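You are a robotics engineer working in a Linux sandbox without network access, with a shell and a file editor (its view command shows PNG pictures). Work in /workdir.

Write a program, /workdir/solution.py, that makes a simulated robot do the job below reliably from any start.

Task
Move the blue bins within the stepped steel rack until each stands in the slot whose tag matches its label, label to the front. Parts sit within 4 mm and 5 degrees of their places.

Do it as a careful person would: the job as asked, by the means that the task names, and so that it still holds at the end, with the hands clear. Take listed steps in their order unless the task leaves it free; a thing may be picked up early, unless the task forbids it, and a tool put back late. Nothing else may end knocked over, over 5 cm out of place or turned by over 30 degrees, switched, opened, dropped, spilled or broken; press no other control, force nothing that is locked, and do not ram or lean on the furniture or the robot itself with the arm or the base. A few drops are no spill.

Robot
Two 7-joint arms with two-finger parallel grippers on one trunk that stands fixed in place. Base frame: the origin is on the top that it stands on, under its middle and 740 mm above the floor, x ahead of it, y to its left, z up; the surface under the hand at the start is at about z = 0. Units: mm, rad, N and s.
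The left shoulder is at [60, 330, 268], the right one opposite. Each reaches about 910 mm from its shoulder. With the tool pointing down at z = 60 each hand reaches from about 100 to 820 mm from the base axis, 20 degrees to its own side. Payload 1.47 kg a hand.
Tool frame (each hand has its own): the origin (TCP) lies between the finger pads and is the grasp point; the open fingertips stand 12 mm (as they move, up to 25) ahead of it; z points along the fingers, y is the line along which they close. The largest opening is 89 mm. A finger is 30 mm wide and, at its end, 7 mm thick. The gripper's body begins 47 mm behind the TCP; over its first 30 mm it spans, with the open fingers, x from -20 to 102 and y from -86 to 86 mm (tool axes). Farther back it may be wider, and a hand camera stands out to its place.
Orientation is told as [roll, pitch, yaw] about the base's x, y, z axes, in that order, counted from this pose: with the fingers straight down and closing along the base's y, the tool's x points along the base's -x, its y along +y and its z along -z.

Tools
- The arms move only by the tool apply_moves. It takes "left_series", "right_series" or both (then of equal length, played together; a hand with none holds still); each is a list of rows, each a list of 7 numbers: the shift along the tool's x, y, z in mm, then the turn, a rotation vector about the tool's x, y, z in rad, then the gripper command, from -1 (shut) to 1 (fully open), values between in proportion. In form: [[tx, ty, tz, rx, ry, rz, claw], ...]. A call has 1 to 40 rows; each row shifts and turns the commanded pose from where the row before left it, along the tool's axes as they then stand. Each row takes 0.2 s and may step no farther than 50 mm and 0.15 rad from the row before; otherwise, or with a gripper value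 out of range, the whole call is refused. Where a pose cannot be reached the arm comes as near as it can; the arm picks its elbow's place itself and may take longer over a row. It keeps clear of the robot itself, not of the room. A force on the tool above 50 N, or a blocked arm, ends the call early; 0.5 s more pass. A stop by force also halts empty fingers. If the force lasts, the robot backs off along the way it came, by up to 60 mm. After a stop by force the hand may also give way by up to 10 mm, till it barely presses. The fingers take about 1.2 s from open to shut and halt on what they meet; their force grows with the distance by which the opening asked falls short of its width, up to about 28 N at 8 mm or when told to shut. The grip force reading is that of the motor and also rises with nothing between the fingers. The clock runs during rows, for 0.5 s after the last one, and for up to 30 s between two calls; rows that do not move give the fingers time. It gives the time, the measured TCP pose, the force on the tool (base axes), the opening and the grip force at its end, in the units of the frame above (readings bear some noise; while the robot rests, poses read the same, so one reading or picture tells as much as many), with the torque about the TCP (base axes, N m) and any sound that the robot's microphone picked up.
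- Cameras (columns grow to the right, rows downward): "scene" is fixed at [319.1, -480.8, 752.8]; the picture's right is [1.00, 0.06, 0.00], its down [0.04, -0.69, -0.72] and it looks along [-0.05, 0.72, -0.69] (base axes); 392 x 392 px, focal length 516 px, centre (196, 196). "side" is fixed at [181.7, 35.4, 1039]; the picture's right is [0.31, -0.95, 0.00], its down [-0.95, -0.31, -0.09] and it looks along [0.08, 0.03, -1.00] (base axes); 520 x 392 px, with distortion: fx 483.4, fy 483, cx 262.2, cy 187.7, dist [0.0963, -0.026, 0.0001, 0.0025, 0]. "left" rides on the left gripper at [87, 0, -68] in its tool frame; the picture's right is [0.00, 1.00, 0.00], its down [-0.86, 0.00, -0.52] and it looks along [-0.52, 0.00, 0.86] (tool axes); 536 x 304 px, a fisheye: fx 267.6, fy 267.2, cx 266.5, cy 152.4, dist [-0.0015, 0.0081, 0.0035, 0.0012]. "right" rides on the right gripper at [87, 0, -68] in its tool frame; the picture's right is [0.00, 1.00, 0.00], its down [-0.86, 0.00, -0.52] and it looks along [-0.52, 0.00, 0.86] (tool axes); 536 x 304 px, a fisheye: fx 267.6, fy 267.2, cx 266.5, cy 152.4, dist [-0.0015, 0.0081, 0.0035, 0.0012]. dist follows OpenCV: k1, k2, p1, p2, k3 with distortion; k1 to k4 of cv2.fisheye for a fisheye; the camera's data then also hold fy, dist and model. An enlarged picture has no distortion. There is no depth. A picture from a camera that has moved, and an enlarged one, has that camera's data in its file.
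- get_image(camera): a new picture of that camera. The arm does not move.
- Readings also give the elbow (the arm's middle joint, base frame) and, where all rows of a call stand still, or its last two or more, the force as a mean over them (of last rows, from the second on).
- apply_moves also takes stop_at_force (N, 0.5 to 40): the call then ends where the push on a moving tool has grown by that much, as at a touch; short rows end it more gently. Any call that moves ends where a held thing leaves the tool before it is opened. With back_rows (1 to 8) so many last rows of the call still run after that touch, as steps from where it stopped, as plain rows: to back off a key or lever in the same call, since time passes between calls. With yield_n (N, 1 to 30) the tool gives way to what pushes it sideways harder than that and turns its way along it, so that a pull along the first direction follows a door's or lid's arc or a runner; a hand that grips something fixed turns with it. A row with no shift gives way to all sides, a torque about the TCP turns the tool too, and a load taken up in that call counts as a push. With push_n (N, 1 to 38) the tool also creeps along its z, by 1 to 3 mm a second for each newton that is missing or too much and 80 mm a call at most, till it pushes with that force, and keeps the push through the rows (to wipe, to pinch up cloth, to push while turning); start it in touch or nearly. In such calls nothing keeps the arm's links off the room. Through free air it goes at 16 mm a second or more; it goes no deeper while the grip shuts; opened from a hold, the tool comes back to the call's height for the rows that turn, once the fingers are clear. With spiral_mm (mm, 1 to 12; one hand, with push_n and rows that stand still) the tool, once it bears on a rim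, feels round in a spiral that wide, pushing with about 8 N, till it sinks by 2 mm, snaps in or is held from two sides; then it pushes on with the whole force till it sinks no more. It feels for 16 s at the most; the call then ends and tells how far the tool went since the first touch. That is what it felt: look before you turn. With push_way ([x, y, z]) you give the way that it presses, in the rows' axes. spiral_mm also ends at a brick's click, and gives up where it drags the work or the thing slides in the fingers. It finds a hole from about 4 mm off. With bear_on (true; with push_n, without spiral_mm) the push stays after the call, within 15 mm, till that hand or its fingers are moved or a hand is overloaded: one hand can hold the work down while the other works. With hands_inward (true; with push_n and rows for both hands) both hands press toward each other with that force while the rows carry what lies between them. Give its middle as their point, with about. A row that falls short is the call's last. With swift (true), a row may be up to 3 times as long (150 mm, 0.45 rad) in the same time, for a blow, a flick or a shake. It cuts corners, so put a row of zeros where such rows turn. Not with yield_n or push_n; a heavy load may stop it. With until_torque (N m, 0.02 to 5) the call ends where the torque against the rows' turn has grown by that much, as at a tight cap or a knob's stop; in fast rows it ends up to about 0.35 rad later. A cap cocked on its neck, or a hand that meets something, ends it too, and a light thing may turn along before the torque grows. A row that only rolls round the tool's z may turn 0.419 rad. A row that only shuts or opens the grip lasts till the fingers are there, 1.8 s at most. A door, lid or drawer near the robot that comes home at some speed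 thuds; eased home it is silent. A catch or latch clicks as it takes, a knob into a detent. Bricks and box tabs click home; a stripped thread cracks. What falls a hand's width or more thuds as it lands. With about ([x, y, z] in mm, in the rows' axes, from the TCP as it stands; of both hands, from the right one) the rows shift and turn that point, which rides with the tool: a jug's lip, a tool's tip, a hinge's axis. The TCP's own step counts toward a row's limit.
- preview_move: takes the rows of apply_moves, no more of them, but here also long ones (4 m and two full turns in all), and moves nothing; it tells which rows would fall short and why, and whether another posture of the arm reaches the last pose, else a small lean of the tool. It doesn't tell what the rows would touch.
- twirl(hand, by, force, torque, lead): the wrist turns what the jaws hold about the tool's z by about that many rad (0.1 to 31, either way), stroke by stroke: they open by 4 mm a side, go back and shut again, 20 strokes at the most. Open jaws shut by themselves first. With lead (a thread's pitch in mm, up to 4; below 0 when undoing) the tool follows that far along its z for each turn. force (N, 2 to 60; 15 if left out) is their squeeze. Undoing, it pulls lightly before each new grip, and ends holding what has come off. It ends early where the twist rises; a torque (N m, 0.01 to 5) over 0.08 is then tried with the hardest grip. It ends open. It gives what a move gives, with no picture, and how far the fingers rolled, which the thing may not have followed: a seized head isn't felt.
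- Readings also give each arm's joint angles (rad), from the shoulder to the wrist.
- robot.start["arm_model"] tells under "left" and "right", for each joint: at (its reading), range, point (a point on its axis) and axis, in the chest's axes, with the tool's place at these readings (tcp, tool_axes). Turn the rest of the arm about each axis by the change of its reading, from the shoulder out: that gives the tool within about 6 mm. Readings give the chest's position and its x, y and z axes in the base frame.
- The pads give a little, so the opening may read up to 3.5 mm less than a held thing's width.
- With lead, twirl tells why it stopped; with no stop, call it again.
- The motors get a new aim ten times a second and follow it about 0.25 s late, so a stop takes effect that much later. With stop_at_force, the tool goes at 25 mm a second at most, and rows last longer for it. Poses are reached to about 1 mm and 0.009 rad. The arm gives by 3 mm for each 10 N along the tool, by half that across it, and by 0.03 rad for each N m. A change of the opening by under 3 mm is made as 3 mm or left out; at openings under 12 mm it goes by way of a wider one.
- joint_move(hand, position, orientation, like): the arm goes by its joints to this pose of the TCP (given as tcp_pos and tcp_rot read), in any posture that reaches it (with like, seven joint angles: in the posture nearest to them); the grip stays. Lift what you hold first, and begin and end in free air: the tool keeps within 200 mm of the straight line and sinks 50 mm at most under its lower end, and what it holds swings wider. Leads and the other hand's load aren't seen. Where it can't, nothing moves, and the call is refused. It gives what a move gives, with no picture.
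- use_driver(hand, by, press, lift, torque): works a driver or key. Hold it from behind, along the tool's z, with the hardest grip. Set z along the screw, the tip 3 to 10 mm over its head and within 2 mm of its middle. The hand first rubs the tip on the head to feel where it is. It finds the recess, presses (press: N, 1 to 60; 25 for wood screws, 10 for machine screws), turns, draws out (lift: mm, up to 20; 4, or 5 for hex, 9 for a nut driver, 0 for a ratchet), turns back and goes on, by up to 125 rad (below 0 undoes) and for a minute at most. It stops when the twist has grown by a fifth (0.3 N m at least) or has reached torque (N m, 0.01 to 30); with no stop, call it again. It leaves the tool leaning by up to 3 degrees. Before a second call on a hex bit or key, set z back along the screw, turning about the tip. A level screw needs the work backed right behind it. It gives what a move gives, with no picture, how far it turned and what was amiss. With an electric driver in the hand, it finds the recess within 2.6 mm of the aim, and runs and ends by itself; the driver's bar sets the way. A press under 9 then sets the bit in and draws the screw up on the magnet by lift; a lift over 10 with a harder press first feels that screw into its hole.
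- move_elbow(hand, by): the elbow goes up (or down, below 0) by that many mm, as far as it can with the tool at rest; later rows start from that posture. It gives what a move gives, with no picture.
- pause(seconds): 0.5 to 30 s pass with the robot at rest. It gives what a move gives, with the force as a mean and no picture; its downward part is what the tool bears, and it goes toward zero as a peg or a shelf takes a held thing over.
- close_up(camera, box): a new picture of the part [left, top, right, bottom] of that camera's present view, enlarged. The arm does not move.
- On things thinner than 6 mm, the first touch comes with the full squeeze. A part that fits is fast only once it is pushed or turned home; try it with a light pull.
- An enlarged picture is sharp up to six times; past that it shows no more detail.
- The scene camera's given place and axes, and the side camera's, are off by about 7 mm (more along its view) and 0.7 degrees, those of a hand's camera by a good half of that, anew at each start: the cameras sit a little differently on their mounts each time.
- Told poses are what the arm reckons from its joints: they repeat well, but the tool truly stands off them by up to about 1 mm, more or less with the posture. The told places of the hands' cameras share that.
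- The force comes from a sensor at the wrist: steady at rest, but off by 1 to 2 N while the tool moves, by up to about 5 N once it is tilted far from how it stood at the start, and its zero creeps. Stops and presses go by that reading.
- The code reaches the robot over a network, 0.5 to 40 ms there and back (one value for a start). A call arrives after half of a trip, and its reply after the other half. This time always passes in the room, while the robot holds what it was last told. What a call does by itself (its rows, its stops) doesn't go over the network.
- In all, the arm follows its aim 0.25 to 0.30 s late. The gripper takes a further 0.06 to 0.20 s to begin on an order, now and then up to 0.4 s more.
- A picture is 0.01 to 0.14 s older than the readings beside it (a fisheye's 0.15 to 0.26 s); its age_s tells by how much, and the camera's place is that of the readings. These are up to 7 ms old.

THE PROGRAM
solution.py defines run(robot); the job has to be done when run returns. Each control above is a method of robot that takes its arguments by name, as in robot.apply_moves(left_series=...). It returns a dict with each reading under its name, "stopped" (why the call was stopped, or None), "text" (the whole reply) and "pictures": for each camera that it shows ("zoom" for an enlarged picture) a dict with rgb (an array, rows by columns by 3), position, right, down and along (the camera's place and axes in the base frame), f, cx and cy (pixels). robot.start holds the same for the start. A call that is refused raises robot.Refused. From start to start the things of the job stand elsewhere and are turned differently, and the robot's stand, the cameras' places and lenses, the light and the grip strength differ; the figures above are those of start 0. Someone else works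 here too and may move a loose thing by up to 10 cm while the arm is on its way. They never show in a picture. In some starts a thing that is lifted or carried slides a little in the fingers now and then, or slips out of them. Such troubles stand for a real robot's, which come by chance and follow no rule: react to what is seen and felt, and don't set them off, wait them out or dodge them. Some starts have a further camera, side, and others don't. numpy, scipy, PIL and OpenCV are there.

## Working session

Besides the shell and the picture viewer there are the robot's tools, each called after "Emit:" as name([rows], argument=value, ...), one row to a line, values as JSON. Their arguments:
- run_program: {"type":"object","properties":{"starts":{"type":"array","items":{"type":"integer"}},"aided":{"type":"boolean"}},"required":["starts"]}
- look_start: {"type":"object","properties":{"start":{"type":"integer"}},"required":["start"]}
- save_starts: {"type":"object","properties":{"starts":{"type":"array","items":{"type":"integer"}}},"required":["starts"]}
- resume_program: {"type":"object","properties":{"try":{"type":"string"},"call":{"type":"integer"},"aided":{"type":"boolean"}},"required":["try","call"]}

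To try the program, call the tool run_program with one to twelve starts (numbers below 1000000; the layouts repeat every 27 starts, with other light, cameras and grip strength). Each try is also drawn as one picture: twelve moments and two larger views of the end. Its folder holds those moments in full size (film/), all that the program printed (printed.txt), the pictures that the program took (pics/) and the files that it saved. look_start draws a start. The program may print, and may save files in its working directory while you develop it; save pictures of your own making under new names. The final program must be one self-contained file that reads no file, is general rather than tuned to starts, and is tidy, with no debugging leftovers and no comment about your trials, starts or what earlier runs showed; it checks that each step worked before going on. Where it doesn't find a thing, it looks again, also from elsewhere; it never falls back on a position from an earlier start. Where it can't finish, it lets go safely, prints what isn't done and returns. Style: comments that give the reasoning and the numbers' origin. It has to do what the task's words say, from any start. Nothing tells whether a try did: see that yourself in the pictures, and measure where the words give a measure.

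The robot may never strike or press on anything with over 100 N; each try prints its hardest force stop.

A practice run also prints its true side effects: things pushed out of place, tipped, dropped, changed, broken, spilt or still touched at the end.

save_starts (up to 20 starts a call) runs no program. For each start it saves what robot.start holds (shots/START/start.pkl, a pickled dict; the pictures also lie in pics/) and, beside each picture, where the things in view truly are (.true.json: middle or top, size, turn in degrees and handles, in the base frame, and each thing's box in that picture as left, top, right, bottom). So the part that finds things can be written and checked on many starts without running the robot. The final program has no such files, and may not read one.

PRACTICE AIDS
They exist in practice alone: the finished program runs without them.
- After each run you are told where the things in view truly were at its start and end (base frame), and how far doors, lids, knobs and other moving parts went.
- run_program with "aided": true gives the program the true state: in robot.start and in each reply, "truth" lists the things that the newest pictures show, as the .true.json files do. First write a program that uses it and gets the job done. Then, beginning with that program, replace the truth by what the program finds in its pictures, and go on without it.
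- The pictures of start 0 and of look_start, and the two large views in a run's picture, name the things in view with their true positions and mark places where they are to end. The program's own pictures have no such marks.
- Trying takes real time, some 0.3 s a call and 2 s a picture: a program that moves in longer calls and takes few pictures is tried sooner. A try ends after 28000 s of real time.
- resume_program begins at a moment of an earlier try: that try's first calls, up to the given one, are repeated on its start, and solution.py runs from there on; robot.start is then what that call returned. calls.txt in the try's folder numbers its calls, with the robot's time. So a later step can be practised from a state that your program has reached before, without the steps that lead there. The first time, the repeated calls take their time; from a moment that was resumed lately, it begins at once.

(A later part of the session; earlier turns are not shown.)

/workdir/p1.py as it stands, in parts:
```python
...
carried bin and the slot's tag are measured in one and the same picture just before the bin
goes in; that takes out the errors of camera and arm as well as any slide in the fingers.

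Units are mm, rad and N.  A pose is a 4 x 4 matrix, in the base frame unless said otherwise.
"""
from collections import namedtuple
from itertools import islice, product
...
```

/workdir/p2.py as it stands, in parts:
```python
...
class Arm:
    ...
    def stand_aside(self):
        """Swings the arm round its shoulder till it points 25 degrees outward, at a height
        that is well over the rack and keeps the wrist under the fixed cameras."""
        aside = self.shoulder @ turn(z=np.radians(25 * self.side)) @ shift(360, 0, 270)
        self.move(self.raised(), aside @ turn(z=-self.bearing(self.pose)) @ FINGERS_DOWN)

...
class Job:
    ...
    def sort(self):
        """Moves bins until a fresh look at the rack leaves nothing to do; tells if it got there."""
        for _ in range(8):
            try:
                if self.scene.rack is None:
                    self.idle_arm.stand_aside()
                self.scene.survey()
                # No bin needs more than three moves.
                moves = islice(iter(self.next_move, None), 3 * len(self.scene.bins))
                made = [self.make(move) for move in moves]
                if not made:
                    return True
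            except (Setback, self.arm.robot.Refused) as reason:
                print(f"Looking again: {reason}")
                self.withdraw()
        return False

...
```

```bash
cd /workdir && python - <<'E'
s=open('p1.py').read()
def rep(a,b):
    global s
    assert s.count(a)==1,(s.count(a),a)
    s=s.replace(a,b)
rep('''goes in; that takes out the errors of camera and arm as well as any slide in the fingers.
''','''goes in; that takes out the errors of camera and arm as well as any slide in the fingers.

Each step is checked by sight or touch.  After a setback the rack is surveyed anew, and a stray
(a bin that is not seated in a slot) is fetched back, by way of the table if it has toppled.
''')
open('p1.py','w').write(s)
s=open('p2.py').read()
rep('''                if self.scene.rack is None:
                    self.idle_arm.stand_aside()
''','''                if self.scene.rack is None:  # the other arm may still be over the rack
                    self.idle_arm.stand_aside()
''')
open('p2.py','w').write(s)
E
cat p1.py p2.py > solution.py; awk 'length>100{print FILENAME": "FNR": "length}' solution.py; python - <<'E'
import ast,re
src=open('/workdir/solution.py').read();t=ast.parse(src)
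names=set()
for n in ast.walk(t):
    if isinstance(n,(ast.FunctionDef,ast.ClassDef)): names.add(n.name)
    elif isinstance(n,ast.Name) and isinstance(n.ctx,ast.Store): names.add(n.id)
    elif isinstance(n,ast.alias): names.add(n.asname or n.name)
    elif isinstance(n,ast.Attribute) and isinstance(n.ctx,ast.Store): names.add(n.attr)
print([n for n in names if len(re.findall(r'\b'+n+r'\b',src))<2])
E
sed -n '1,185p' p2.py
```

```text
['run']


# ---------------------------------------------------------------------------- the arm

OPEN, SHUT = 0.8, -1.0  # 0.8 is 80 mm: each finger is then midway between two neighbouring bins
FREE_HEIGHT = 340.0  # far enough above the rack for joint moves, which may sag by 50 mm


def at_height(pose, z):
    return shift(z=z - pose[2, 3]) @ pose


def view(x, y, z, pitch, yaw=0.0):
    """The tool pose that puts the hand camera at (x, y, z); at pitch 0.55 it looks down."""
    return shift(x, y, z) @ turn(z=yaw) @ turn(y=pitch) @ FINGERS_DOWN @ shift(*-CAMERA_IN_TOOL)


class Arm:
    """One arm with its gripper and camera.  Moves are reckoned from the measured pose."""

    def __init__(self, robot, hand):
        self.robot, self.hand = robot, hand
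        self.side = 1 if hand == "left" else -1
        self.shoulder = shift(60, 330 * self.side)
        self.reply = robot.start
        self.claw = 1.0
        self.mount = np.eye(4)  # how the camera truly sits, in its told frame

    def reading(self, name):
        return np.array(self.reply[f"{self.hand}_{name}"])

    @property
    def pose(self):
        spin = Rotation.from_euler("xyz", self.reading("tcp_rot")).as_rotvec()
        return nudge([*self.reading("tcp_pos"), *spin]) @ FINGERS_DOWN

    @property
    def holds_bin(self):
        # A bin is 48 to 58 across, and the pads give by up to 3.5.
        return self.claw == SHUT and 44 < self.reading("gripper_width") < 62

    def bearing(self, pose):
        """The direction from the shoulder to the wrist, which lies 247 mm behind the TCP."""
        x, y, _ = carry(inv(self.shoulder) @ pose, (0, 0, -247))
        return np.arctan2(y, x)

    def heading(self, pose):
        """The tool's yaw, counted so that it never jumps within the wrist's range.  The wrist's
        stop lies where the camera points to the shoulder; the elbow adds 0.4 rad to that."""
        *_, z, w = Rotation.from_matrix((pose @ inv(FINGERS_DOWN))[:3, :3]).as_quat()
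        stop = self.bearing(pose) - 0.4 * self.side
        return stop + (2 * np.arctan2(z, w) - stop) % (2 * np.pi * self.side)

    def route(self, start, goal, height):
        """Up to the height, across and down, turning the way round that the wrist can go."""
        first, last = (at_height(pose, max(pose[2, 3], height)) for pose in (start, goal))
        a, b = (np.array([*position(pose), self.heading(pose)]) for pose in (first, last))
        between = np.linspace(a, b, 2 + int(abs(b[3] - a[3]) / 2))[1:-1]
        return [first, *(shift(*p[:3]) @ turn(z=p[3]) @ FINGERS_DOWN for p in between), last, goal]

    def steps(self, path, step, twist=0.12):
        """Poses `step` mm or `twist` rad apart that lead straight through those of the path.
        The last comes twice, so that the arm is at rest for the next picture."""
        poses = [self.pose]
        for goal in path:
            here = poses[-1]
            six = numbers(inv(here) @ goal)
            count = int(np.ceil(max(norm(six[:3]) / step, norm(six[3:]) / twist, 1)))
            poses += [here @ nudge(six * i / count) for i in range(1, count + 1)]
        return [*poses[1:], poses[-1]]

    def series(self, poses):
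        rows = [[*numbers(inv(a) @ b), self.claw] for a, b in zip([self.pose, *poses], poses)]
        return {f"{self.hand}_series": np.round(rows, 6).tolist()}

    def reaches(self, *path):
        try:
            reply = self.robot.preview_move(**self.series(self.steps(path, 150, 0.6)))
        except self.robot.Refused:
            return False
        return not any("fall short" in key for key in reply)

    def feel(self, *path, step=5, force=None):
        """Follows the path; tells whether a touch of `force` N or anything else cut it short."""
        poses = self.steps(path, step)
        guard = {"stop_at_force": force} if force else {}
        for part in (poses[i:i + 40] for i in range(0, len(poses), 40)):
            self.reply = self.robot.apply_moves(**self.series(part), **guard)
            error = numbers(inv(self.pose) @ part[-1])  # as a rule about 1 mm and 0.01 rad
            if self.reply["stopped"] or norm(error[:3]) > 5 or norm(error[3:]) > 0.05:
                return True
        return False

    def move(self, *path, force=None):
        """Follows a path that should be free; slowly if it is to stop at a touch."""
        if self.feel(*path, step=5 if force else 30, force=force):
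            raise Setback(self.reply["stopped"] or "the arm fell short of its aim")

    def raised(self):
        """The hand's pose at the free height.  A stretched arm has to draw in to get there."""
        pose = self.pose
        up = max(FREE_HEIGHT - pose[2, 3], 0)
        out = position(pose - self.shoulder)[:2]
        return shift(*-unit(out) * np.clip(norm(out) - 500, 0, up), up) @ pose

    def grip(self, claw):
        self.claw = claw
        self.feel()

    def swing_to(self, pose):
        """Goes there in a posture (elbow up, wrist short of its stop) that serves all slots."""
        self.move(self.raised())
        angles = Rotation.from_matrix((pose @ inv(FINGERS_DOWN))[:3, :3]).as_euler("xyz")
        self.reply = self.robot.joint_move(
            hand=self.hand, position=position(pose).tolist(), orientation=angles.tolist(),
            like=[1.0, -0.4, -0.4, 2.0, -0.1, 1.5, -2.4])

    def stand_aside(self):
        """Swings the arm round its shoulder till it points 25 degrees outward, at a height
        that is well over the rack and keeps the wrist under the fixed cameras."""
        aside = self.shoulder @ turn(z=np.radians(25 * self.side)) @ shift(360, 0, 270)
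        self.move(self.raised(), aside @ turn(z=-self.bearing(self.pose)) @ FINGERS_DOWN)

    def look(self):
        data = self.robot.get_image(camera=self.hand)["pictures"][self.hand]
        picture = Picture(data, placed(self.pose, finger_boxes(self.reading("gripper_width"))))
        picture.pose = picture.told @ self.mount
        return picture


# ---------------------------------------------------------------------------- room to move

# The tool in the frame of the bin that it grips across its width.  At 10 mm under the rim the
# fingertips stay just above the slot's lips.  The lean of 0.2 rad lets the arm reach slots
# close to its shoulder.
GRIP = shift(2, 0, -10) @ turn(y=0.2) @ FINGERS_DOWN
# A stray may be gripped from any of its four long sides; the best grips come first.
STRAY_GRIPS = [BIN_MIDDLE @ turn(x=quarter * np.pi / 2) @ shift(x, 0, z) @ turn(y=way * lean)
               @ turn(z=half * np.pi) @ FINGERS_DOWN
               for z, lean, x, way, half, quarter
               in product((12, 20, 28), (0.2, 0.5, 0.8), (0, -25, 25), (1, -1), range(2), range(4))]
APPROACH = 58.0  # this far from the grip, the open fingertips are 30 mm clear of the bin

# Points of the hand in the tool's frame: the fingers (open to gripping), their links, the body.
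FINGER_POINTS = grid((-15, 0, 15), (-47, -40, -30, 30, 40, 47), range(-24, 25, 8))
BODY_POINTS = np.vstack([grid((-15, 15), (-70, -55, 55, 70), [-30]),
                         grid(np.linspace(-20, 102, 7), np.linspace(-86, 86, 9), (-47, -77, -110)),
                         grid((-50, 0, 50), (-50, 0, 50), (-140, -170))])
# The wrist stands up to 130 mm out from the tool's axis, to any side.
WRIST_POINTS = np.vstack([carry(turn(z=k * np.pi / 6), grid([130], [0], (-200, -250, -300)))
                          for k in range(12)])
HAND_POINTS = np.vstack([FINGER_POINTS, BODY_POINTS, WRIST_POINTS])
# In the rack's frame: the table, the wall behind it, the tiers up to their lips, the side frames.
FIXTURES = [box((-2000, -2000, -500), (2000, 2000, 3)), box((490, -2000, 0), (2000, 2000, 2000)),
            box((-80, -250, 0), (60, 250, 45)), box((66, -250, 0), (206, 250, 128)),
            *(box((front, y - 19, 0), (back, y + 19, top)) for y in (-264, 264)
              for front, back, top in ((-80, 60, 80), (55, 225, 165)))]
TRUNK = box((-500, -80, 0), (60, 80, 1200))  # the mast between the shoulders

# How a bin can stand on the table: upright, on its front, or on its back, where the rim tips it
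# by 5 degrees.  On end, its opening best looks along x, which leads away from the rack.
ON_END = (shift(25, 0, 56) @ turn(y=np.pi / 2) @ turn(z=np.pi),
          shift(25, 0, 56) @ turn(y=np.radians(85)))
STANCES = [turn(z=quarter * np.pi / 2) @ stance for ways_up in ([shift(z=BIN_HEIGHT)], ON_END)
           for quarter, stance in product((0, -1, 1, 2), ways_up)]


def approach(grip):
    """The pose from which the hand comes: as nearly from above as the bin's sides allow."""
    closing = grip[:3, 1]
    return shift(*APPROACH * unit((0, 0, 1) - closing[2] * closing)) @ grip


def foot_offsets(pose, slot):
    """How far a bin's four foot corners are from their places in a slot, in the slot's axes."""
    return carry(inv(slot) @ pose, FOOT) - FOOT


def is_seated(pose, slot):
    """Within the job's 4 mm and 5 degrees, and no corner even halfway up a lip."""
    error = numbers(inv(slot) @ pose)
    return (norm(error[:2]) < 4 and norm(error[3:]) < np.radians(5)
            and abs(foot_offsets(pose, slot)[:, 2]).max() < LIP_HEIGHT / 2)
```

Emit:
run_program(starts=[1013,2741,5507,8192,13331,27644,40961,65003,123457,314159,577215,999983])

```text
start 1013: the program ran to its end; ended at 247 s after 148 calls; force stops 0; side effects: none; picture: runs/018_start1013/film.png
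truly, at the start (base frame, mm): numbered bin middle [388.0, -142.0, 143.0], turned -90.0 degrees; numbered bin middle [242.0, -142.0, 60.0], turned -90.0 degrees; numbered bin middle [242.0, 242.0, 60.0], turned -90.0 degrees; numbered bin middle [388.0, 146.0, 143.0], turned -90.0 degrees; numbered bin middle [242.0, 146.0, 60.0], turned -90.0 degrees; numbered bin middle [388.0, -46.0, 143.0], turned -90.0 degrees; numbered bin middle [242.0, 50.0, 60.0], turned -90.0 degrees; numbered bin middle [388.0, 242.0, 143.0], turned -90.0 degrees
truly, at the end (base frame, mm): numbered bin middle [389.0, 243.0, 143.0], turned -90.0 degrees; numbered bin middle [389.0, 146.0, 143.0], turned -90.0 degrees; numbered bin middle [388.0, 50.0, 143.0], turned -90.0 degrees; numbered bin middle [389.0, -46.0, 143.0], turned -90.0 degrees; numbered bin middle [388.0, -142.0, 143.0], turned -90.0 degrees; numbered bin middle [242.0, 242.0, 60.0], turned -90.0 degrees; numbered bin middle [243.0, 146.0, 60.0], turned -90.0 degrees; numbered bin middle [243.0, -46.0, 60.0], turned -90.0 degrees
Done: every numbered slot holds its bin.

start 2741: the program ran to its end; ended at 252 s after 148 calls; force stops 0; side effects: none; picture: runs/018_start2741/film.png
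truly, at the start (base frame, mm): numbered bin middle [388.0, -142.0, 143.0], turned -90.0 degrees; numbered bin middle [242.0, -142.0, 60.0], turned -90.0 degrees; numbered bin middle [242.0, 242.0, 60.0], turned -90.0 degrees; numbered bin middle [388.0, 146.0, 143.0], turned -90.0 degrees; numbered bin middle [242.0, 146.0, 60.0], turned -90.0 degrees; numbered bin middle [388.0, -46.0, 143.0], turned -90.0 degrees; numbered bin middle [242.0, 50.0, 60.0], turned -90.0 degrees; numbered bin middle [388.0, 242.0, 143.0], turned -90.0 degrees
truly, at the end (base frame, mm): numbered bin middle [389.0, 241.0, 143.0], turned -90.0 degrees; numbered bin middle [389.0, 146.0, 143.0], turned -90.0 degrees; numbered bin middle [389.0, 50.0, 143.0], turned -90.0 degrees; numbered bin middle [388.0, -46.0, 143.0], turned -90.0 degrees; numbered bin middle [388.0, -143.0, 143.0], turned -90.0 degrees; numbered bin middle [243.0, 242.0, 60.0], turned -90.0 degrees; numbered bin middle [243.0, 146.0, 60.0], turned -90.0 degrees; numbered bin middle [243.0, -46.0, 60.0], turned -90.0 degrees
Done: every numbered slot holds its bin.

start 5507: the program ran to its end; ended at 252 s after 146 calls; force stops 0; side effects: none; picture: runs/018_start5507/film.png
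truly, at the start (base frame, mm): numbered bin middle [388.0, -142.0, 143.0], turned -90.0 degrees; numbered bin middle [242.0, -142.0, 60.0], turned -90.0 degrees; numbered bin middle [242.0, 242.0, 60.0], turned -90.0 degrees; numbered bin middle [388.0, 146.0, 143.0], turned -90.0 degrees; numbered bin middle [242.0, 146.0, 60.0], turned -90.0 degrees; numbered bin middle [388.0, -46.0, 143.0], turned -90.0 degrees; numbered bin middle [242.0, 50.0, 60.0], turned -90.0 degrees; numbered bin middle [388.0, 242.0, 143.0], turned -90.0 degrees
truly, at the end (base frame, mm): numbered bin middle [388.0, 242.0, 143.0], turned -90.0 degrees; numbered bin middle [389.0, 145.0, 143.0], turned -90.0 degrees; numbered bin middle [388.0, 50.0, 143.0], turned -90.0 degrees; numbered bin middle [388.0, -46.0, 143.0], turned -90.0 degrees; numbered bin middle [389.0, -142.0, 143.0], turned -90.0 degrees; numbered bin middle [243.0, 242.0, 60.0], turned -90.0 degrees; numbered bin middle [243.0, 146.0, 60.0], turned -90.0 degrees; numbered bin middle [243.0, -46.0, 60.0], turned -90.0 degrees
Done: every numbered slot holds its bin.

start 8192: the program ran to its end; ended at 248 s after 146 calls; force stops 0; side effects: none; picture: runs/018_start8192/film.png
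truly, at the start (base frame, mm): numbered bin middle [388.0, -142.0, 143.0], turned -90.0 degrees; numbered bin middle [242.0, -142.0, 60.0], turned -90.0 degrees; numbered bin middle [242.0, 242.0, 60.0], turned -90.0 degrees; numbered bin middle [388.0, 146.0, 143.0], turned -90.0 degrees; numbered bin middle [242.0, 146.0, 60.0], turned -90.0 degrees; numbered bin middle [388.0, -46.0, 143.0], turned -90.0 degrees; numbered bin middle [242.0, 50.0, 60.0], turned -90.0 degrees; numbered bin middle [388.0, 242.0, 143.0], turned -90.0 degrees
truly, at the end (base frame, mm): numbered bin middle [390.0, 241.0, 143.0], turned -90.0 degrees; numbered bin middle [388.0, 146.0, 143.0], turned -90.0 degrees; numbered bin middle [389.0, 50.0, 143.0], turned -90.0 degrees; numbered bin middle [388.0, -46.0, 143.0], turned -90.0 degrees; numbered bin middle [388.0, -142.0, 143.0], turned -90.0 degrees; numbered bin middle [242.0, 242.0, 60.0], turned -90.0 degrees; numbered bin middle [242.0, 146.0, 60.0], turned -90.0 degrees; numbered bin middle [242.0, -47.0, 60.0], turned -90.0 degrees
Done: every numbered slot holds its bin.

start 13331: the program ran to its end; ended at 249 s after 152 calls; force stops 0; side effects: none; picture: runs/018_start13331/film.png
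truly, at the start (base frame, mm): numbered bin middle [338.0, -192.0, 143.0], turned -90.0 degrees; numbered bin middle [192.0, -192.0, 60.0], turned -90.0 degrees; numbered bin middle [192.0, 192.0, 60.0], turned -90.0 degrees; numbered bin middle [338.0, 96.0, 143.0], turned -90.0 degrees; numbered bin middle [192.0, 96.0, 60.0], turned -90.0 degrees; numbered bin middle [338.0, -96.0, 143.0], turned -90.0 degrees; numbered bin middle [192.0, 0.0, 60.0], turned -90.0 degrees; numbered bin middle [338.0, 192.0, 143.0], turned -90.0 degrees
truly, at the end (base frame, mm): numbered bin middle [339.0, 192.0, 143.0], turned -90.0 degrees; numbered bin middle [339.0, 95.0, 143.0], turned -90.0 degrees; numbered bin middle [338.0, 0.0, 143.0], turned -90.0 degrees; numbered bin middle [338.0, -96.0, 143.0], turned -90.0 degrees; numbered bin middle [338.0, -192.0, 143.0], turned -90.0 degrees; numbered bin middle [192.0, 192.0, 60.0], turned -90.0 degrees; numbered bin middle [193.0, 96.0, 60.0], turned -90.0 degrees; numbered bin middle [193.0, -96.0, 60.0], turned -90.0 degrees
Done: every numbered slot holds its bin.

start 27644: the program ran to its end; ended at 249 s after 150 calls; force stops 0; side effects: none; picture: runs/018_start27644/film.png
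truly, at the start (base frame, mm): numbered bin middle [388.0, -142.0, 143.0], turned -90.0 degrees; numbered bin middle [242.0, -142.0, 60.0], turned -90.0 degrees; numbered bin middle [242.0, 242.0, 60.0], turned -90.0 degrees; numbered bin middle [388.0, 146.0, 143.0], turned -90.0 degrees; numbered bin middle [242.0, 146.0, 60.0], turned -90.0 degrees; numbered bin middle [388.0, -46.0, 143.0], turned -90.0 degrees; numbered bin middle [242.0, 50.0, 60.0], turned -90.0 degrees; numbered bin middle [388.0, 242.0, 143.0], turned -90.0 degrees
truly, at the end (base frame, mm): numbered bin middle [389.0, 242.0, 143.0], turned -90.0 degrees; numbered bin middle [389.0, 146.0, 143.0], turned -90.0 degrees; numbered bin middle [388.0, 50.0, 143.0], turned -90.0 degrees; numbered bin middle [389.0, -46.0, 143.0], turned -90.0 degrees; numbered bin middle [388.0, -142.0, 143.0], turned -90.0 degrees; numbered bin middle [243.0, 242.0, 60.0], turned -90.0 degrees; numbered bin middle [243.0, 147.0, 60.0], turned -90.0 degrees; numbered bin middle [241.0, -46.0, 60.0], turned -90.0 degrees
Done: every numbered slot holds its bin.

start 40961: the program ran to its end; ended at 255 s after 152 calls; force stops 0; side effects: none; picture: runs/018_start40961/film.png
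truly, at the start (base frame, mm): numbered bin middle [388.0, -142.0, 143.0], turned -90.0 degrees; numbered bin middle [242.0, -142.0, 60.0], turned -90.0 degrees; numbered bin middle [242.0, 242.0, 60.0], turned -90.0 degrees; numbered bin middle [388.0, 146.0, 143.0], turned -90.0 degrees; numbered bin middle [242.0, 146.0, 60.0], turned -90.0 degrees; numbered bin middle [388.0, -46.0, 143.0], turned -90.0 degrees; numbered bin middle [242.0, 50.0, 60.0], turned -90.0 degrees; numbered bin middle [388.0, 242.0, 143.0], turned -90.0 degrees
truly, at the end (base frame, mm): numbered bin middle [389.0, 242.0, 143.0], turned -90.0 degrees; numbered bin middle [389.0, 145.0, 143.0], turned -90.0 degrees; numbered bin middle [388.0, 50.0, 143.0], turned -90.0 degrees; numbered bin middle [389.0, -45.0, 143.0], turned -90.0 degrees; numbered bin middle [388.0, -143.0, 143.0], turned -90.0 degrees; numbered bin middle [243.0, 242.0, 60.0], turned -90.0 degrees; numbered bin middle [243.0, 145.0, 60.0], turned -90.0 degrees; numbered bin middle [243.0, -46.0, 60.0], turned -90.0 degrees
Done: every numbered slot holds its bin.

start 65003: the program ran to its end; ended at 245 s after 150 calls; force stops 0; side effects: none; picture: runs/018_start65003/film.png
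truly, at the start (base frame, mm): numbered bin middle [388.0, -142.0, 143.0], turned -90.0 degrees; numbered bin middle [242.0, -142.0, 60.0], turned -90.0 degrees; numbered bin middle [242.0, 242.0, 60.0], turned -90.0 degrees; numbered bin middle [388.0, 146.0, 143.0], turned -90.0 degrees; numbered bin middle [242.0, 146.0, 60.0], turned -90.0 degrees; numbered bin middle [388.0, -46.0, 143.0], turned -90.0 degrees; numbered bin middle [242.0, 50.0, 60.0], turned -90.0 degrees; numbered bin middle [388.0, 242.0, 143.0], turned -90.0 degrees
truly, at the end (base frame, mm): numbered bin middle [390.0, 242.0, 143.0], turned -90.0 degrees; numbered bin middle [388.0, 146.0, 143.0], turned -90.0 degrees; numbered bin middle [388.0, 50.0, 143.0], turned -90.0 degrees; numbered bin middle [389.0, -46.0, 143.0], turned -90.0 degrees; numbered bin middle [389.0, -143.0, 143.0], turned -90.0 degrees; numbered bin middle [243.0, 242.0, 60.0], turned -90.0 degrees; numbered bin middle [243.0, 146.0, 60.0], turned -90.0 degrees; numbered bin middle [243.0, -46.0, 60.0], turned -90.0 degrees
Done: every numbered slot holds its bin.

start 123457: the program ran to its end; ended at 248 s after 146 calls; force stops 0; side effects: none; picture: runs/018_start123457/film.png
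truly, at the start (base frame, mm): numbered bin middle [338.0, -192.0, 143.0], turned -90.0 degrees; numbered bin middle [192.0, -192.0, 60.0], turned -90.0 degrees; numbered bin middle [192.0, 192.0, 60.0], turned -90.0 degrees; numbered bin middle [338.0, 96.0, 143.0], turned -90.0 degrees; numbered bin middle [192.0, 96.0, 60.0], turned -90.0 degrees; numbered bin middle [338.0, -96.0, 143.0], turned -90.0 degrees; numbered bin middle [192.0, 0.0, 60.0], turned -90.0 degrees; numbered bin middle [338.0, 192.0, 143.0], turned -90.0 degrees
truly, at the end (base frame, mm): numbered bin middle [339.0, 192.0, 143.0], turned -90.0 degrees; numbered bin middle [339.0, 95.0, 143.0], turned -90.0 degrees; numbered bin middle [338.0, 0.0, 143.0], turned -90.0 degrees; numbered bin middle [339.0, -97.0, 143.0], turned -90.0 degrees; numbered bin middle [339.0, -192.0, 143.0], turned -90.0 degrees; numbered bin middle [193.0, 191.0, 60.0], turned -90.0 degrees; numbered bin middle [193.0, 96.0, 60.0], turned -90.0 degrees; numbered bin middle [193.0, -96.0, 60.0], turned -90.0 degrees
Done: every numbered slot holds its bin.

start 314159: the program ran to its end; ended at 246 s after 146 calls; force stops 0; side effects: none; picture: runs/018_start314159/film.png
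truly, at the start (base frame, mm): numbered bin middle [388.0, -142.0, 143.0], turned -90.0 degrees; numbered bin middle [242.0, -142.0, 60.0], turned -90.0 degrees; numbered bin middle [242.0, 242.0, 60.0], turned -90.0 degrees; numbered bin middle [388.0, 146.0, 143.0], turned -90.0 degrees; numbered bin middle [242.0, 146.0, 60.0], turned -90.0 degrees; numbered bin middle [388.0, -46.0, 143.0], turned -90.0 degrees; numbered bin middle [242.0, 50.0, 60.0], turned -90.0 degrees; numbered bin middle [388.0, 242.0, 143.0], turned -90.0 degrees
truly, at the end (base frame, mm): numbered bin middle [389.0, 243.0, 143.0], turned -90.0 degrees; numbered bin middle [389.0, 146.0, 143.0], turned -90.0 degrees; numbered bin middle [389.0, 50.0, 143.0], turned -90.0 degrees; numbered bin middle [389.0, -46.0, 143.0], turned -90.0 degrees; numbered bin middle [390.0, -142.0, 143.0], turned -90.0 degrees; numbered bin middle [242.0, 242.0, 60.0], turned -90.0 degrees; numbered bin middle [242.0, 146.0, 60.0], turned -90.0 degrees; numbered bin middle [243.0, -46.0, 60.0], turned -90.0 degrees
Done: every numbered slot holds its bin.

start 577215: the program ran to its end; ended at 251 s after 152 calls; force stops 0; side effects: none; picture: runs/018_start577215/film.png
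truly, at the start (base frame, mm): numbered bin middle [388.0, -42.0, 143.0], turned -90.0 degrees; numbered bin middle [242.0, -42.0, 60.0], turned -90.0 degrees; numbered bin middle [242.0, 342.0, 60.0], turned -90.0 degrees; numbered bin middle [388.0, 246.0, 143.0], turned -90.0 degrees; numbered bin middle [242.0, 246.0, 60.0], turned -90.0 degrees; numbered bin middle [388.0, 54.0, 143.0], turned -90.0 degrees; numbered bin middle [242.0, 150.0, 60.0], turned -90.0 degrees; numbered bin middle [388.0, 342.0, 143.0], turned -90.0 degrees
truly, at the end (base frame, mm): numbered bin middle [388.0, 341.0, 143.0], turned -90.0 degrees; numbered bin middle [389.0, 246.0, 143.0], turned -90.0 degrees; numbered bin middle [388.0, 150.0, 143.0], turned -90.0 degrees; numbered bin middle [388.0, 54.0, 143.0], turned -90.0 degrees; numbered bin middle [388.0, -42.0, 143.0], turned -90.0 degrees; numbered bin middle [242.0, 342.0, 60.0], turned -90.0 degrees; numbered bin middle [242.0, 246.0, 60.0], turned -90.0 degrees; numbered bin middle [242.0, 54.0, 60.0], turned -90.0 degrees
Done: every numbered slot holds its bin.

start 999983: the program ran to its end; ended at 248 s after 146 calls; force stops 0; side effects: none; picture: runs/018_start999983/film.png
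truly, at the start (base frame, mm): numbered bin middle [388.0, -142.0, 143.0], turned -90.0 degrees; numbered bin middle [242.0, -142.0, 60.0], turned -90.0 degrees; numbered bin middle [242.0, 242.0, 60.0], turned -90.0 degrees; numbered bin middle [388.0, 146.0, 143.0], turned -90.0 degrees; numbered bin middle [242.0, 146.0, 60.0], turned -90.0 degrees; numbered bin middle [388.0, -46.0, 143.0], turned -90.0 degrees; numbered bin middle [242.0, 50.0, 60.0], turned -90.0 degrees; numbered bin middle [388.0, 242.0, 143.0], turned -90.0 degrees
truly, at the end (base frame, mm): numbered bin middle [388.0, 242.0, 143.0], turned -90.0 degrees; numbered bin middle [388.0, 146.0, 143.0], turned -90.0 degrees; numbered bin middle [388.0, 50.0, 143.0], turned -90.0 degrees; numbered bin middle [388.0, -47.0, 143.0], turned -90.0 degrees; numbered bin middle [388.0, -142.0, 143.0], turned -90.0 degrees; numbered bin middle [242.0, 242.0, 60.0], turned -90.0 degrees; numbered bin middle [241.0, 146.0, 60.0], turned -90.0 degrees; numbered bin middle [242.0, -47.0, 60.0], turned -90.0 degrees
Done: every numbered slot holds its bin.
```

```bash
cd /workdir && ls runs/018_start577215/pics | tail -4; sed -n 20,27p runs/018_start577215/calls.txt | cut -c1-200; python - <<'E'
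import cv2,glob,numpy as np
rows=[]
for s in (577215,13331,8192):
    f=sorted(glob.glob(f'runs/018_start{s}/pics/*left*.png'))[-3:]
    rows.append(np.hstack([cv2.imread(f[0]),cv2.imread(f[2])]))
cv2.imwrite('v/endcheck.png',np.vstack(rows))
E
```

```text
177_left.json
177_left.png
180_left.json
180_left.png
20 37.3 s apply_moves
21 38.8 s apply_moves
22 42.8 s apply_moves
23 42.8 s get_image
24 46.9 s apply_moves
25 47.0 s get_image
26 48.1 s apply_moves
27 48.1 s get_image
```

View /workdir/v/endcheck.png

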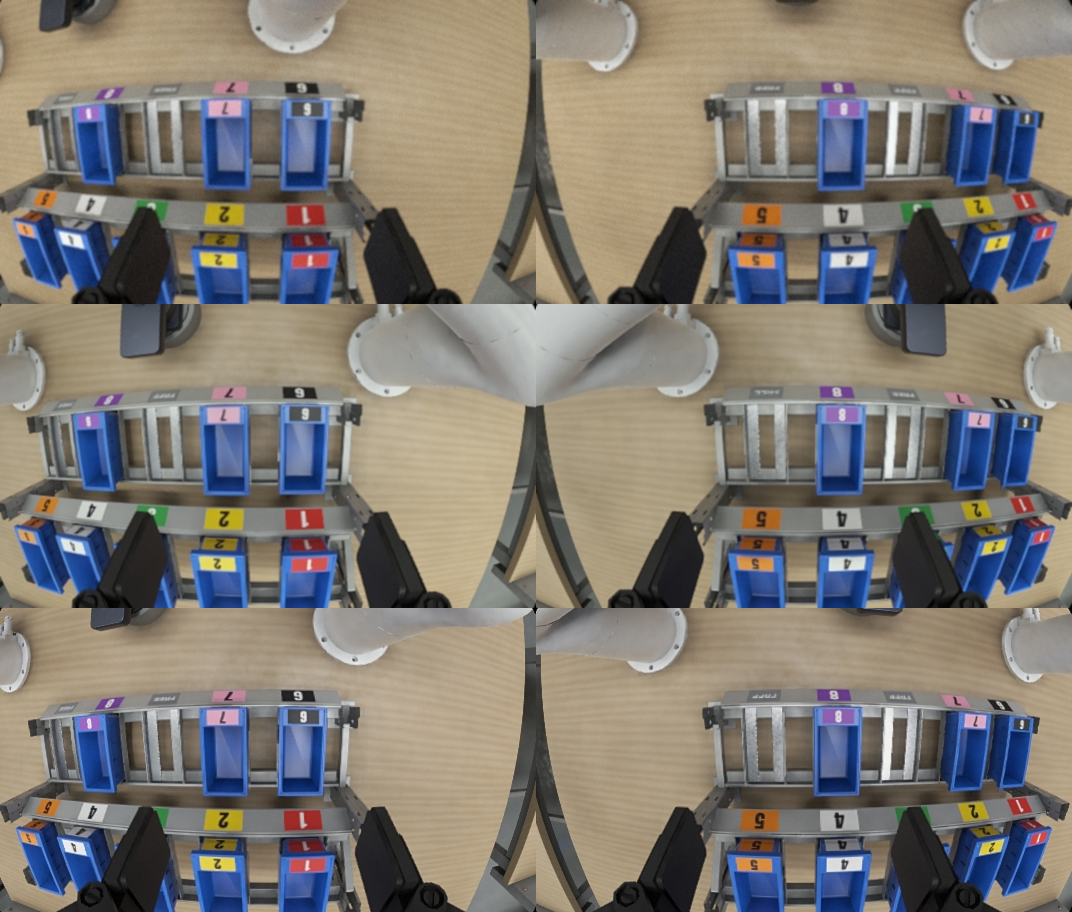

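Emit:
run_program(starts=[54000,54001,81003,81004,270006,270010,405009,405013,675012,675016,810015,810022])

```text
start 54000: the program ran to its end; ended at 254 s after 154 calls; force stops 0; side effects: none; picture: runs/019_start54000/film.png
truly, at the start (base frame, mm): numbered bin middle [388.0, -42.0, 143.0], turned -90.0 degrees; numbered bin middle [242.0, -42.0, 60.0], turned -90.0 degrees; numbered bin middle [242.0, 342.0, 60.0], turned -90.0 degrees; numbered bin middle [388.0, 246.0, 143.0], turned -90.0 degrees; numbered bin middle [242.0, 246.0, 60.0], turned -90.0 degrees; numbered bin middle [388.0, 54.0, 143.0], turned -90.0 degrees; numbered bin middle [242.0, 150.0, 60.0], turned -90.0 degrees; numbered bin middle [388.0, 342.0, 143.0], turned -90.0 degrees
truly, at the end (base frame, mm): numbered bin middle [389.0, 342.0, 143.0], turned -90.0 degrees; numbered bin middle [389.0, 246.0, 143.0], turned -90.0 degrees; numbered bin middle [389.0, 149.0, 143.0], turned -90.0 degrees; numbered bin middle [389.0, 53.0, 143.0], turned -90.0 degrees; numbered bin middle [388.0, -42.0, 143.0], turned -90.0 degrees; numbered bin middle [242.0, 342.0, 60.0], turned -90.0 degrees; numbered bin middle [243.0, 246.0, 60.0], turned -90.0 degrees; numbered bin middle [243.0, 54.0, 60.0], turned -90.0 degrees
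Done: every numbered slot holds its bin.

start 54001: the program ran to its end; ended at 251 s after 154 calls; force stops 0; side effects: none; picture: runs/019_start54001/film.png
truly, at the start (base frame, mm): numbered bin middle [338.0, -192.0, 143.0], turned -90.0 degrees; numbered bin middle [192.0, -192.0, 60.0], turned -90.0 degrees; numbered bin middle [192.0, 192.0, 60.0], turned -90.0 degrees; numbered bin middle [338.0, 96.0, 143.0], turned -90.0 degrees; numbered bin middle [192.0, 96.0, 60.0], turned -90.0 degrees; numbered bin middle [338.0, -96.0, 143.0], turned -90.0 degrees; numbered bin middle [192.0, 0.0, 60.0], turned -90.0 degrees; numbered bin middle [338.0, 192.0, 143.0], turned -90.0 degrees
truly, at the end (base frame, mm): numbered bin middle [338.0, 192.0, 143.0], turned -90.0 degrees; numbered bin middle [339.0, 96.0, 143.0], turned -90.0 degrees; numbered bin middle [339.0, -1.0, 143.0], turned -90.0 degrees; numbered bin middle [339.0, -96.0, 143.0], turned -90.0 degrees; numbered bin middle [338.0, -193.0, 143.0], turned -90.0 degrees; numbered bin middle [192.0, 191.0, 60.0], turned -90.0 degrees; numbered bin middle [193.0, 95.0, 60.0], turned -90.0 degrees; numbered bin middle [193.0, -97.0, 60.0], turned -90.0 degrees
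Done: every numbered slot holds its bin.

start 81003: the program ran to its end; ended at 250 s after 146 calls; force stops 0; side effects: none; picture: runs/019_start81003/film.png
truly, at the start (base frame, mm): numbered bin middle [388.0, -42.0, 143.0], turned -90.0 degrees; numbered bin middle [242.0, -42.0, 60.0], turned -90.0 degrees; numbered bin middle [242.0, 342.0, 60.0], turned -90.0 degrees; numbered bin middle [388.0, 246.0, 143.0], turned -90.0 degrees; numbered bin middle [242.0, 246.0, 60.0], turned -90.0 degrees; numbered bin middle [388.0, 54.0, 143.0], turned -90.0 degrees; numbered bin middle [242.0, 150.0, 60.0], turned -90.0 degrees; numbered bin middle [388.0, 342.0, 143.0], turned -90.0 degrees
truly, at the end (base frame, mm): numbered bin middle [388.0, 341.0, 143.0], turned -90.0 degrees; numbered bin middle [389.0, 245.0, 143.0], turned -90.0 degrees; numbered bin middle [388.0, 150.0, 143.0], turned -90.0 degrees; numbered bin middle [388.0, 54.0, 143.0], turned -90.0 degrees; numbered bin middle [388.0, -43.0, 143.0], turned -90.0 degrees; numbered bin middle [242.0, 342.0, 60.0], turned -90.0 degrees; numbered bin middle [243.0, 245.0, 60.0], turned -90.0 degrees; numbered bin middle [242.0, 54.0, 60.0], turned -90.0 degrees
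Done: every numbered slot holds its bin.

start 81004: the program ran to its end; ended at 254 s after 152 calls; force stops 0; side effects: none; picture: runs/019_start81004/film.png
truly, at the start (base frame, mm): numbered bin middle [338.0, -192.0, 143.0], turned -90.0 degrees; numbered bin middle [192.0, -192.0, 60.0], turned -90.0 degrees; numbered bin middle [192.0, 192.0, 60.0], turned -90.0 degrees; numbered bin middle [338.0, 96.0, 143.0], turned -90.0 degrees; numbered bin middle [192.0, 96.0, 60.0], turned -90.0 degrees; numbered bin middle [338.0, -96.0, 143.0], turned -90.0 degrees; numbered bin middle [192.0, 0.0, 60.0], turned -90.0 degrees; numbered bin middle [338.0, 192.0, 143.0], turned -90.0 degrees
truly, at the end (base frame, mm): numbered bin middle [339.0, 191.0, 143.0], turned -90.0 degrees; numbered bin middle [339.0, 95.0, 143.0], turned -90.0 degrees; numbered bin middle [338.0, -1.0, 143.0], turned -90.0 degrees; numbered bin middle [339.0, -96.0, 143.0], turned -90.0 degrees; numbered bin middle [339.0, -192.0, 143.0], turned -90.0 degrees; numbered bin middle [193.0, 192.0, 60.0], turned -90.0 degrees; numbered bin middle [193.0, 96.0, 60.0], turned -90.0 degrees; numbered bin middle [192.0, -96.0, 60.0], turned -90.0 degrees
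Done: every numbered slot holds its bin.

start 270006: the program ran to its end; ended at 248 s after 146 calls; force stops 0; side effects: none; picture: runs/019_start270006/film.png
truly, at the start (base frame, mm): numbered bin middle [388.0, -42.0, 143.0], turned -90.0 degrees; numbered bin middle [242.0, -42.0, 60.0], turned -90.0 degrees; numbered bin middle [242.0, 342.0, 60.0], turned -90.0 degrees; numbered bin middle [388.0, 246.0, 143.0], turned -90.0 degrees; numbered bin middle [242.0, 246.0, 60.0], turned -90.0 degrees; numbered bin middle [388.0, 54.0, 143.0], turned -90.0 degrees; numbered bin middle [242.0, 150.0, 60.0], turned -90.0 degrees; numbered bin middle [388.0, 342.0, 143.0], turned -90.0 degrees
truly, at the end (base frame, mm): numbered bin middle [387.0, 342.0, 143.0], turned -90.0 degrees; numbered bin middle [388.0, 246.0, 143.0], turned -90.0 degrees; numbered bin middle [388.0, 150.0, 143.0], turned -90.0 degrees; numbered bin middle [388.0, 54.0, 143.0], turned -90.0 degrees; numbered bin middle [388.0, -42.0, 143.0], turned -90.0 degrees; numbered bin middle [243.0, 342.0, 60.0], turned -90.0 degrees; numbered bin middle [242.0, 246.0, 60.0], turned -90.0 degrees; numbered bin middle [242.0, 54.0, 60.0], turned -90.0 degrees
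Done: every numbered slot holds its bin.

start 270010: the program ran to its end; ended at 247 s after 146 calls; force stops 0; side effects: none; picture: runs/019_start270010/film.png
truly, at the start (base frame, mm): numbered bin middle [338.0, -192.0, 143.0], turned -90.0 degrees; numbered bin middle [192.0, -192.0, 60.0], turned -90.0 degrees; numbered bin middle [192.0, 192.0, 60.0], turned -90.0 degrees; numbered bin middle [338.0, 96.0, 143.0], turned -90.0 degrees; numbered bin middle [192.0, 96.0, 60.0], turned -90.0 degrees; numbered bin middle [338.0, -96.0, 143.0], turned -90.0 degrees; numbered bin middle [192.0, 0.0, 60.0], turned -90.0 degrees; numbered bin middle [338.0, 192.0, 143.0], turned -90.0 degrees
truly, at the end (base frame, mm): numbered bin middle [339.0, 192.0, 143.0], turned -90.0 degrees; numbered bin middle [339.0, 96.0, 143.0], turned -90.0 degrees; numbered bin middle [339.0, 0.0, 143.0], turned -90.0 degrees; numbered bin middle [339.0, -96.0, 143.0], turned -90.0 degrees; numbered bin middle [338.0, -192.0, 143.0], turned -90.0 degrees; numbered bin middle [191.0, 192.0, 60.0], turned -90.0 degrees; numbered bin middle [193.0, 96.0, 60.0], turned -90.0 degrees; numbered bin middle [193.0, -96.0, 60.0], turned -90.0 degrees
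Done: every numbered slot holds its bin.

start 405009: the program ran to its end; ended at 251 s after 146 calls; force stops 0; side effects: none; picture: runs/019_start405009/film.png
truly, at the start (base frame, mm): numbered bin middle [388.0, -42.0, 143.0], turned -90.0 degrees; numbered bin middle [242.0, -42.0, 60.0], turned -90.0 degrees; numbered bin middle [242.0, 342.0, 60.0], turned -90.0 degrees; numbered bin middle [388.0, 246.0, 143.0], turned -90.0 degrees; numbered bin middle [242.0, 246.0, 60.0], turned -90.0 degrees; numbered bin middle [388.0, 54.0, 143.0], turned -90.0 degrees; numbered bin middle [242.0, 150.0, 60.0], turned -90.0 degrees; numbered bin middle [388.0, 342.0, 143.0], turned -90.0 degrees
truly, at the end (base frame, mm): numbered bin middle [388.0, 342.0, 143.0], turned -90.0 degrees; numbered bin middle [388.0, 246.0, 143.0], turned -90.0 degrees; numbered bin middle [388.0, 149.0, 143.0], turned -90.0 degrees; numbered bin middle [389.0, 53.0, 143.0], turned -90.0 degrees; numbered bin middle [389.0, -42.0, 143.0], turned -90.0 degrees; numbered bin middle [241.0, 342.0, 60.0], turned -90.0 degrees; numbered bin middle [243.0, 246.0, 60.0], turned -90.0 degrees; numbered bin middle [242.0, 53.0, 60.0], turned -90.0 degrees
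Done: every numbered slot holds its bin.

start 405013: the program ran to its end; ended at 246 s after 146 calls; force stops 0; side effects: none; picture: runs/019_start405013/film.png
truly, at the start (base frame, mm): numbered bin middle [338.0, -192.0, 143.0], turned -90.0 degrees; numbered bin middle [192.0, -192.0, 60.0], turned -90.0 degrees; numbered bin middle [192.0, 192.0, 60.0], turned -90.0 degrees; numbered bin middle [338.0, 96.0, 143.0], turned -90.0 degrees; numbered bin middle [192.0, 96.0, 60.0], turned -90.0 degrees; numbered bin middle [338.0, -96.0, 143.0], turned -90.0 degrees; numbered bin middle [192.0, 0.0, 60.0], turned -90.0 degrees; numbered bin middle [338.0, 192.0, 143.0], turned -90.0 degrees
truly, at the end (base frame, mm): numbered bin middle [338.0, 192.0, 143.0], turned -90.0 degrees; numbered bin middle [339.0, 96.0, 143.0], turned -89.0 degrees; numbered bin middle [338.0, -1.0, 143.0], turned -90.0 degrees; numbered bin middle [339.0, -96.0, 143.0], turned -90.0 degrees; numbered bin middle [339.0, -193.0, 143.0], turned -90.0 degrees; numbered bin middle [192.0, 192.0, 60.0], turned -90.0 degrees; numbered bin middle [193.0, 95.0, 60.0], turned -90.0 degrees; numbered bin middle [193.0, -97.0, 60.0], turned -90.0 degrees
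Done: every numbered slot holds its bin.

start 675012: the program ran to its end; ended at 249 s after 146 calls; force stops 0; side effects: none; picture: runs/019_start675012/film.png
truly, at the start (base frame, mm): numbered bin middle [388.0, -42.0, 143.0], turned -90.0 degrees; numbered bin middle [242.0, -42.0, 60.0], turned -90.0 degrees; numbered bin middle [242.0, 342.0, 60.0], turned -90.0 degrees; numbered bin middle [388.0, 246.0, 143.0], turned -90.0 degrees; numbered bin middle [242.0, 246.0, 60.0], turned -90.0 degrees; numbered bin middle [388.0, 54.0, 143.0], turned -90.0 degrees; numbered bin middle [242.0, 150.0, 60.0], turned -90.0 degrees; numbered bin middle [388.0, 342.0, 143.0], turned -90.0 degrees
truly, at the end (base frame, mm): numbered bin middle [388.0, 342.0, 143.0], turned -90.0 degrees; numbered bin middle [388.0, 245.0, 143.0], turned -90.0 degrees; numbered bin middle [388.0, 149.0, 143.0], turned -90.0 degrees; numbered bin middle [389.0, 54.0, 143.0], turned -90.0 degrees; numbered bin middle [389.0, -42.0, 143.0], turned -90.0 degrees; numbered bin middle [243.0, 342.0, 60.0], turned -90.0 degrees; numbered bin middle [243.0, 246.0, 60.0], turned -90.0 degrees; numbered bin middle [242.0, 54.0, 60.0], turned -90.0 degrees
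Done: every numbered slot holds its bin.

start 675016: the program ran to its end; ended at 245 s after 148 calls; force stops 0; side effects: none; picture: runs/019_start675016/film.png
truly, at the start (base frame, mm): numbered bin middle [338.0, -192.0, 143.0], turned -90.0 degrees; numbered bin middle [192.0, -192.0, 60.0], turned -90.0 degrees; numbered bin middle [192.0, 192.0, 60.0], turned -90.0 degrees; numbered bin middle [338.0, 96.0, 143.0], turned -90.0 degrees; numbered bin middle [192.0, 96.0, 60.0], turned -90.0 degrees; numbered bin middle [338.0, -96.0, 143.0], turned -90.0 degrees; numbered bin middle [192.0, 0.0, 60.0], turned -90.0 degrees; numbered bin middle [338.0, 192.0, 143.0], turned -90.0 degrees
truly, at the end (base frame, mm): numbered bin middle [339.0, 191.0, 143.0], turned -90.0 degrees; numbered bin middle [338.0, 96.0, 143.0], turned -90.0 degrees; numbered bin middle [339.0, 0.0, 143.0], turned -90.0 degrees; numbered bin middle [338.0, -97.0, 143.0], turned -90.0 degrees; numbered bin middle [339.0, -192.0, 143.0], turned -90.0 degrees; numbered bin middle [192.0, 192.0, 60.0], turned -90.0 degrees; numbered bin middle [192.0, 96.0, 60.0], turned -90.0 degrees; numbered bin middle [193.0, -97.0, 60.0], turned -90.0 degrees
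Done: every numbered slot holds its bin.

start 810015: the program ran to its end; ended at 252 s after 146 calls; force stops 0; side effects: none; picture: runs/019_start810015/film.png
truly, at the start (base frame, mm): numbered bin middle [388.0, -42.0, 143.0], turned -90.0 degrees; numbered bin middle [242.0, -42.0, 60.0], turned -90.0 degrees; numbered bin middle [242.0, 342.0, 60.0], turned -90.0 degrees; numbered bin middle [388.0, 246.0, 143.0], turned -90.0 degrees; numbered bin middle [242.0, 246.0, 60.0], turned -90.0 degrees; numbered bin middle [388.0, 54.0, 143.0], turned -90.0 degrees; numbered bin middle [242.0, 150.0, 60.0], turned -90.0 degrees; numbered bin middle [388.0, 342.0, 143.0], turned -90.0 degrees
truly, at the end (base frame, mm): numbered bin middle [389.0, 341.0, 143.0], turned -90.0 degrees; numbered bin middle [389.0, 246.0, 143.0], turned -90.0 degrees; numbered bin middle [388.0, 150.0, 143.0], turned -90.0 degrees; numbered bin middle [388.0, 54.0, 143.0], turned -90.0 degrees; numbered bin middle [389.0, -43.0, 143.0], turned -90.0 degrees; numbered bin middle [242.0, 342.0, 60.0], turned -90.0 degrees; numbered bin middle [243.0, 246.0, 60.0], turned -90.0 degrees; numbered bin middle [243.0, 55.0, 60.0], turned -90.0 degrees
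Done: every numbered slot holds its bin.

start 810022: the program ran to its end; ended at 248 s after 146 calls; force stops 0; side effects: none; picture: runs/019_start810022/film.png
truly, at the start (base frame, mm): numbered bin middle [338.0, -192.0, 143.0], turned -90.0 degrees; numbered bin middle [192.0, -192.0, 60.0], turned -90.0 degrees; numbered bin middle [192.0, 192.0, 60.0], turned -90.0 degrees; numbered bin middle [338.0, 96.0, 143.0], turned -90.0 degrees; numbered bin middle [192.0, 96.0, 60.0], turned -90.0 degrees; numbered bin middle [338.0, -96.0, 143.0], turned -90.0 degrees; numbered bin middle [192.0, 0.0, 60.0], turned -90.0 degrees; numbered bin middle [338.0, 192.0, 143.0], turned -90.0 degrees
truly, at the end (base frame, mm): numbered bin middle [340.0, 191.0, 143.0], turned -89.0 degrees; numbered bin middle [339.0, 96.0, 143.0], turned -90.0 degrees; numbered bin middle [339.0, 0.0, 143.0], turned -90.0 degrees; numbered bin middle [339.0, -97.0, 143.0], turned -90.0 degrees; numbered bin middle [339.0, -193.0, 143.0], turned -90.0 degrees; numbered bin middle [192.0, 191.0, 60.0], turned -90.0 degrees; numbered bin middle [192.0, 96.0, 60.0], turned -90.0 degrees; numbered bin middle [193.0, -96.0, 60.0], turned -90.0 degrees
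Done: every numbered slot holds its bin.
```

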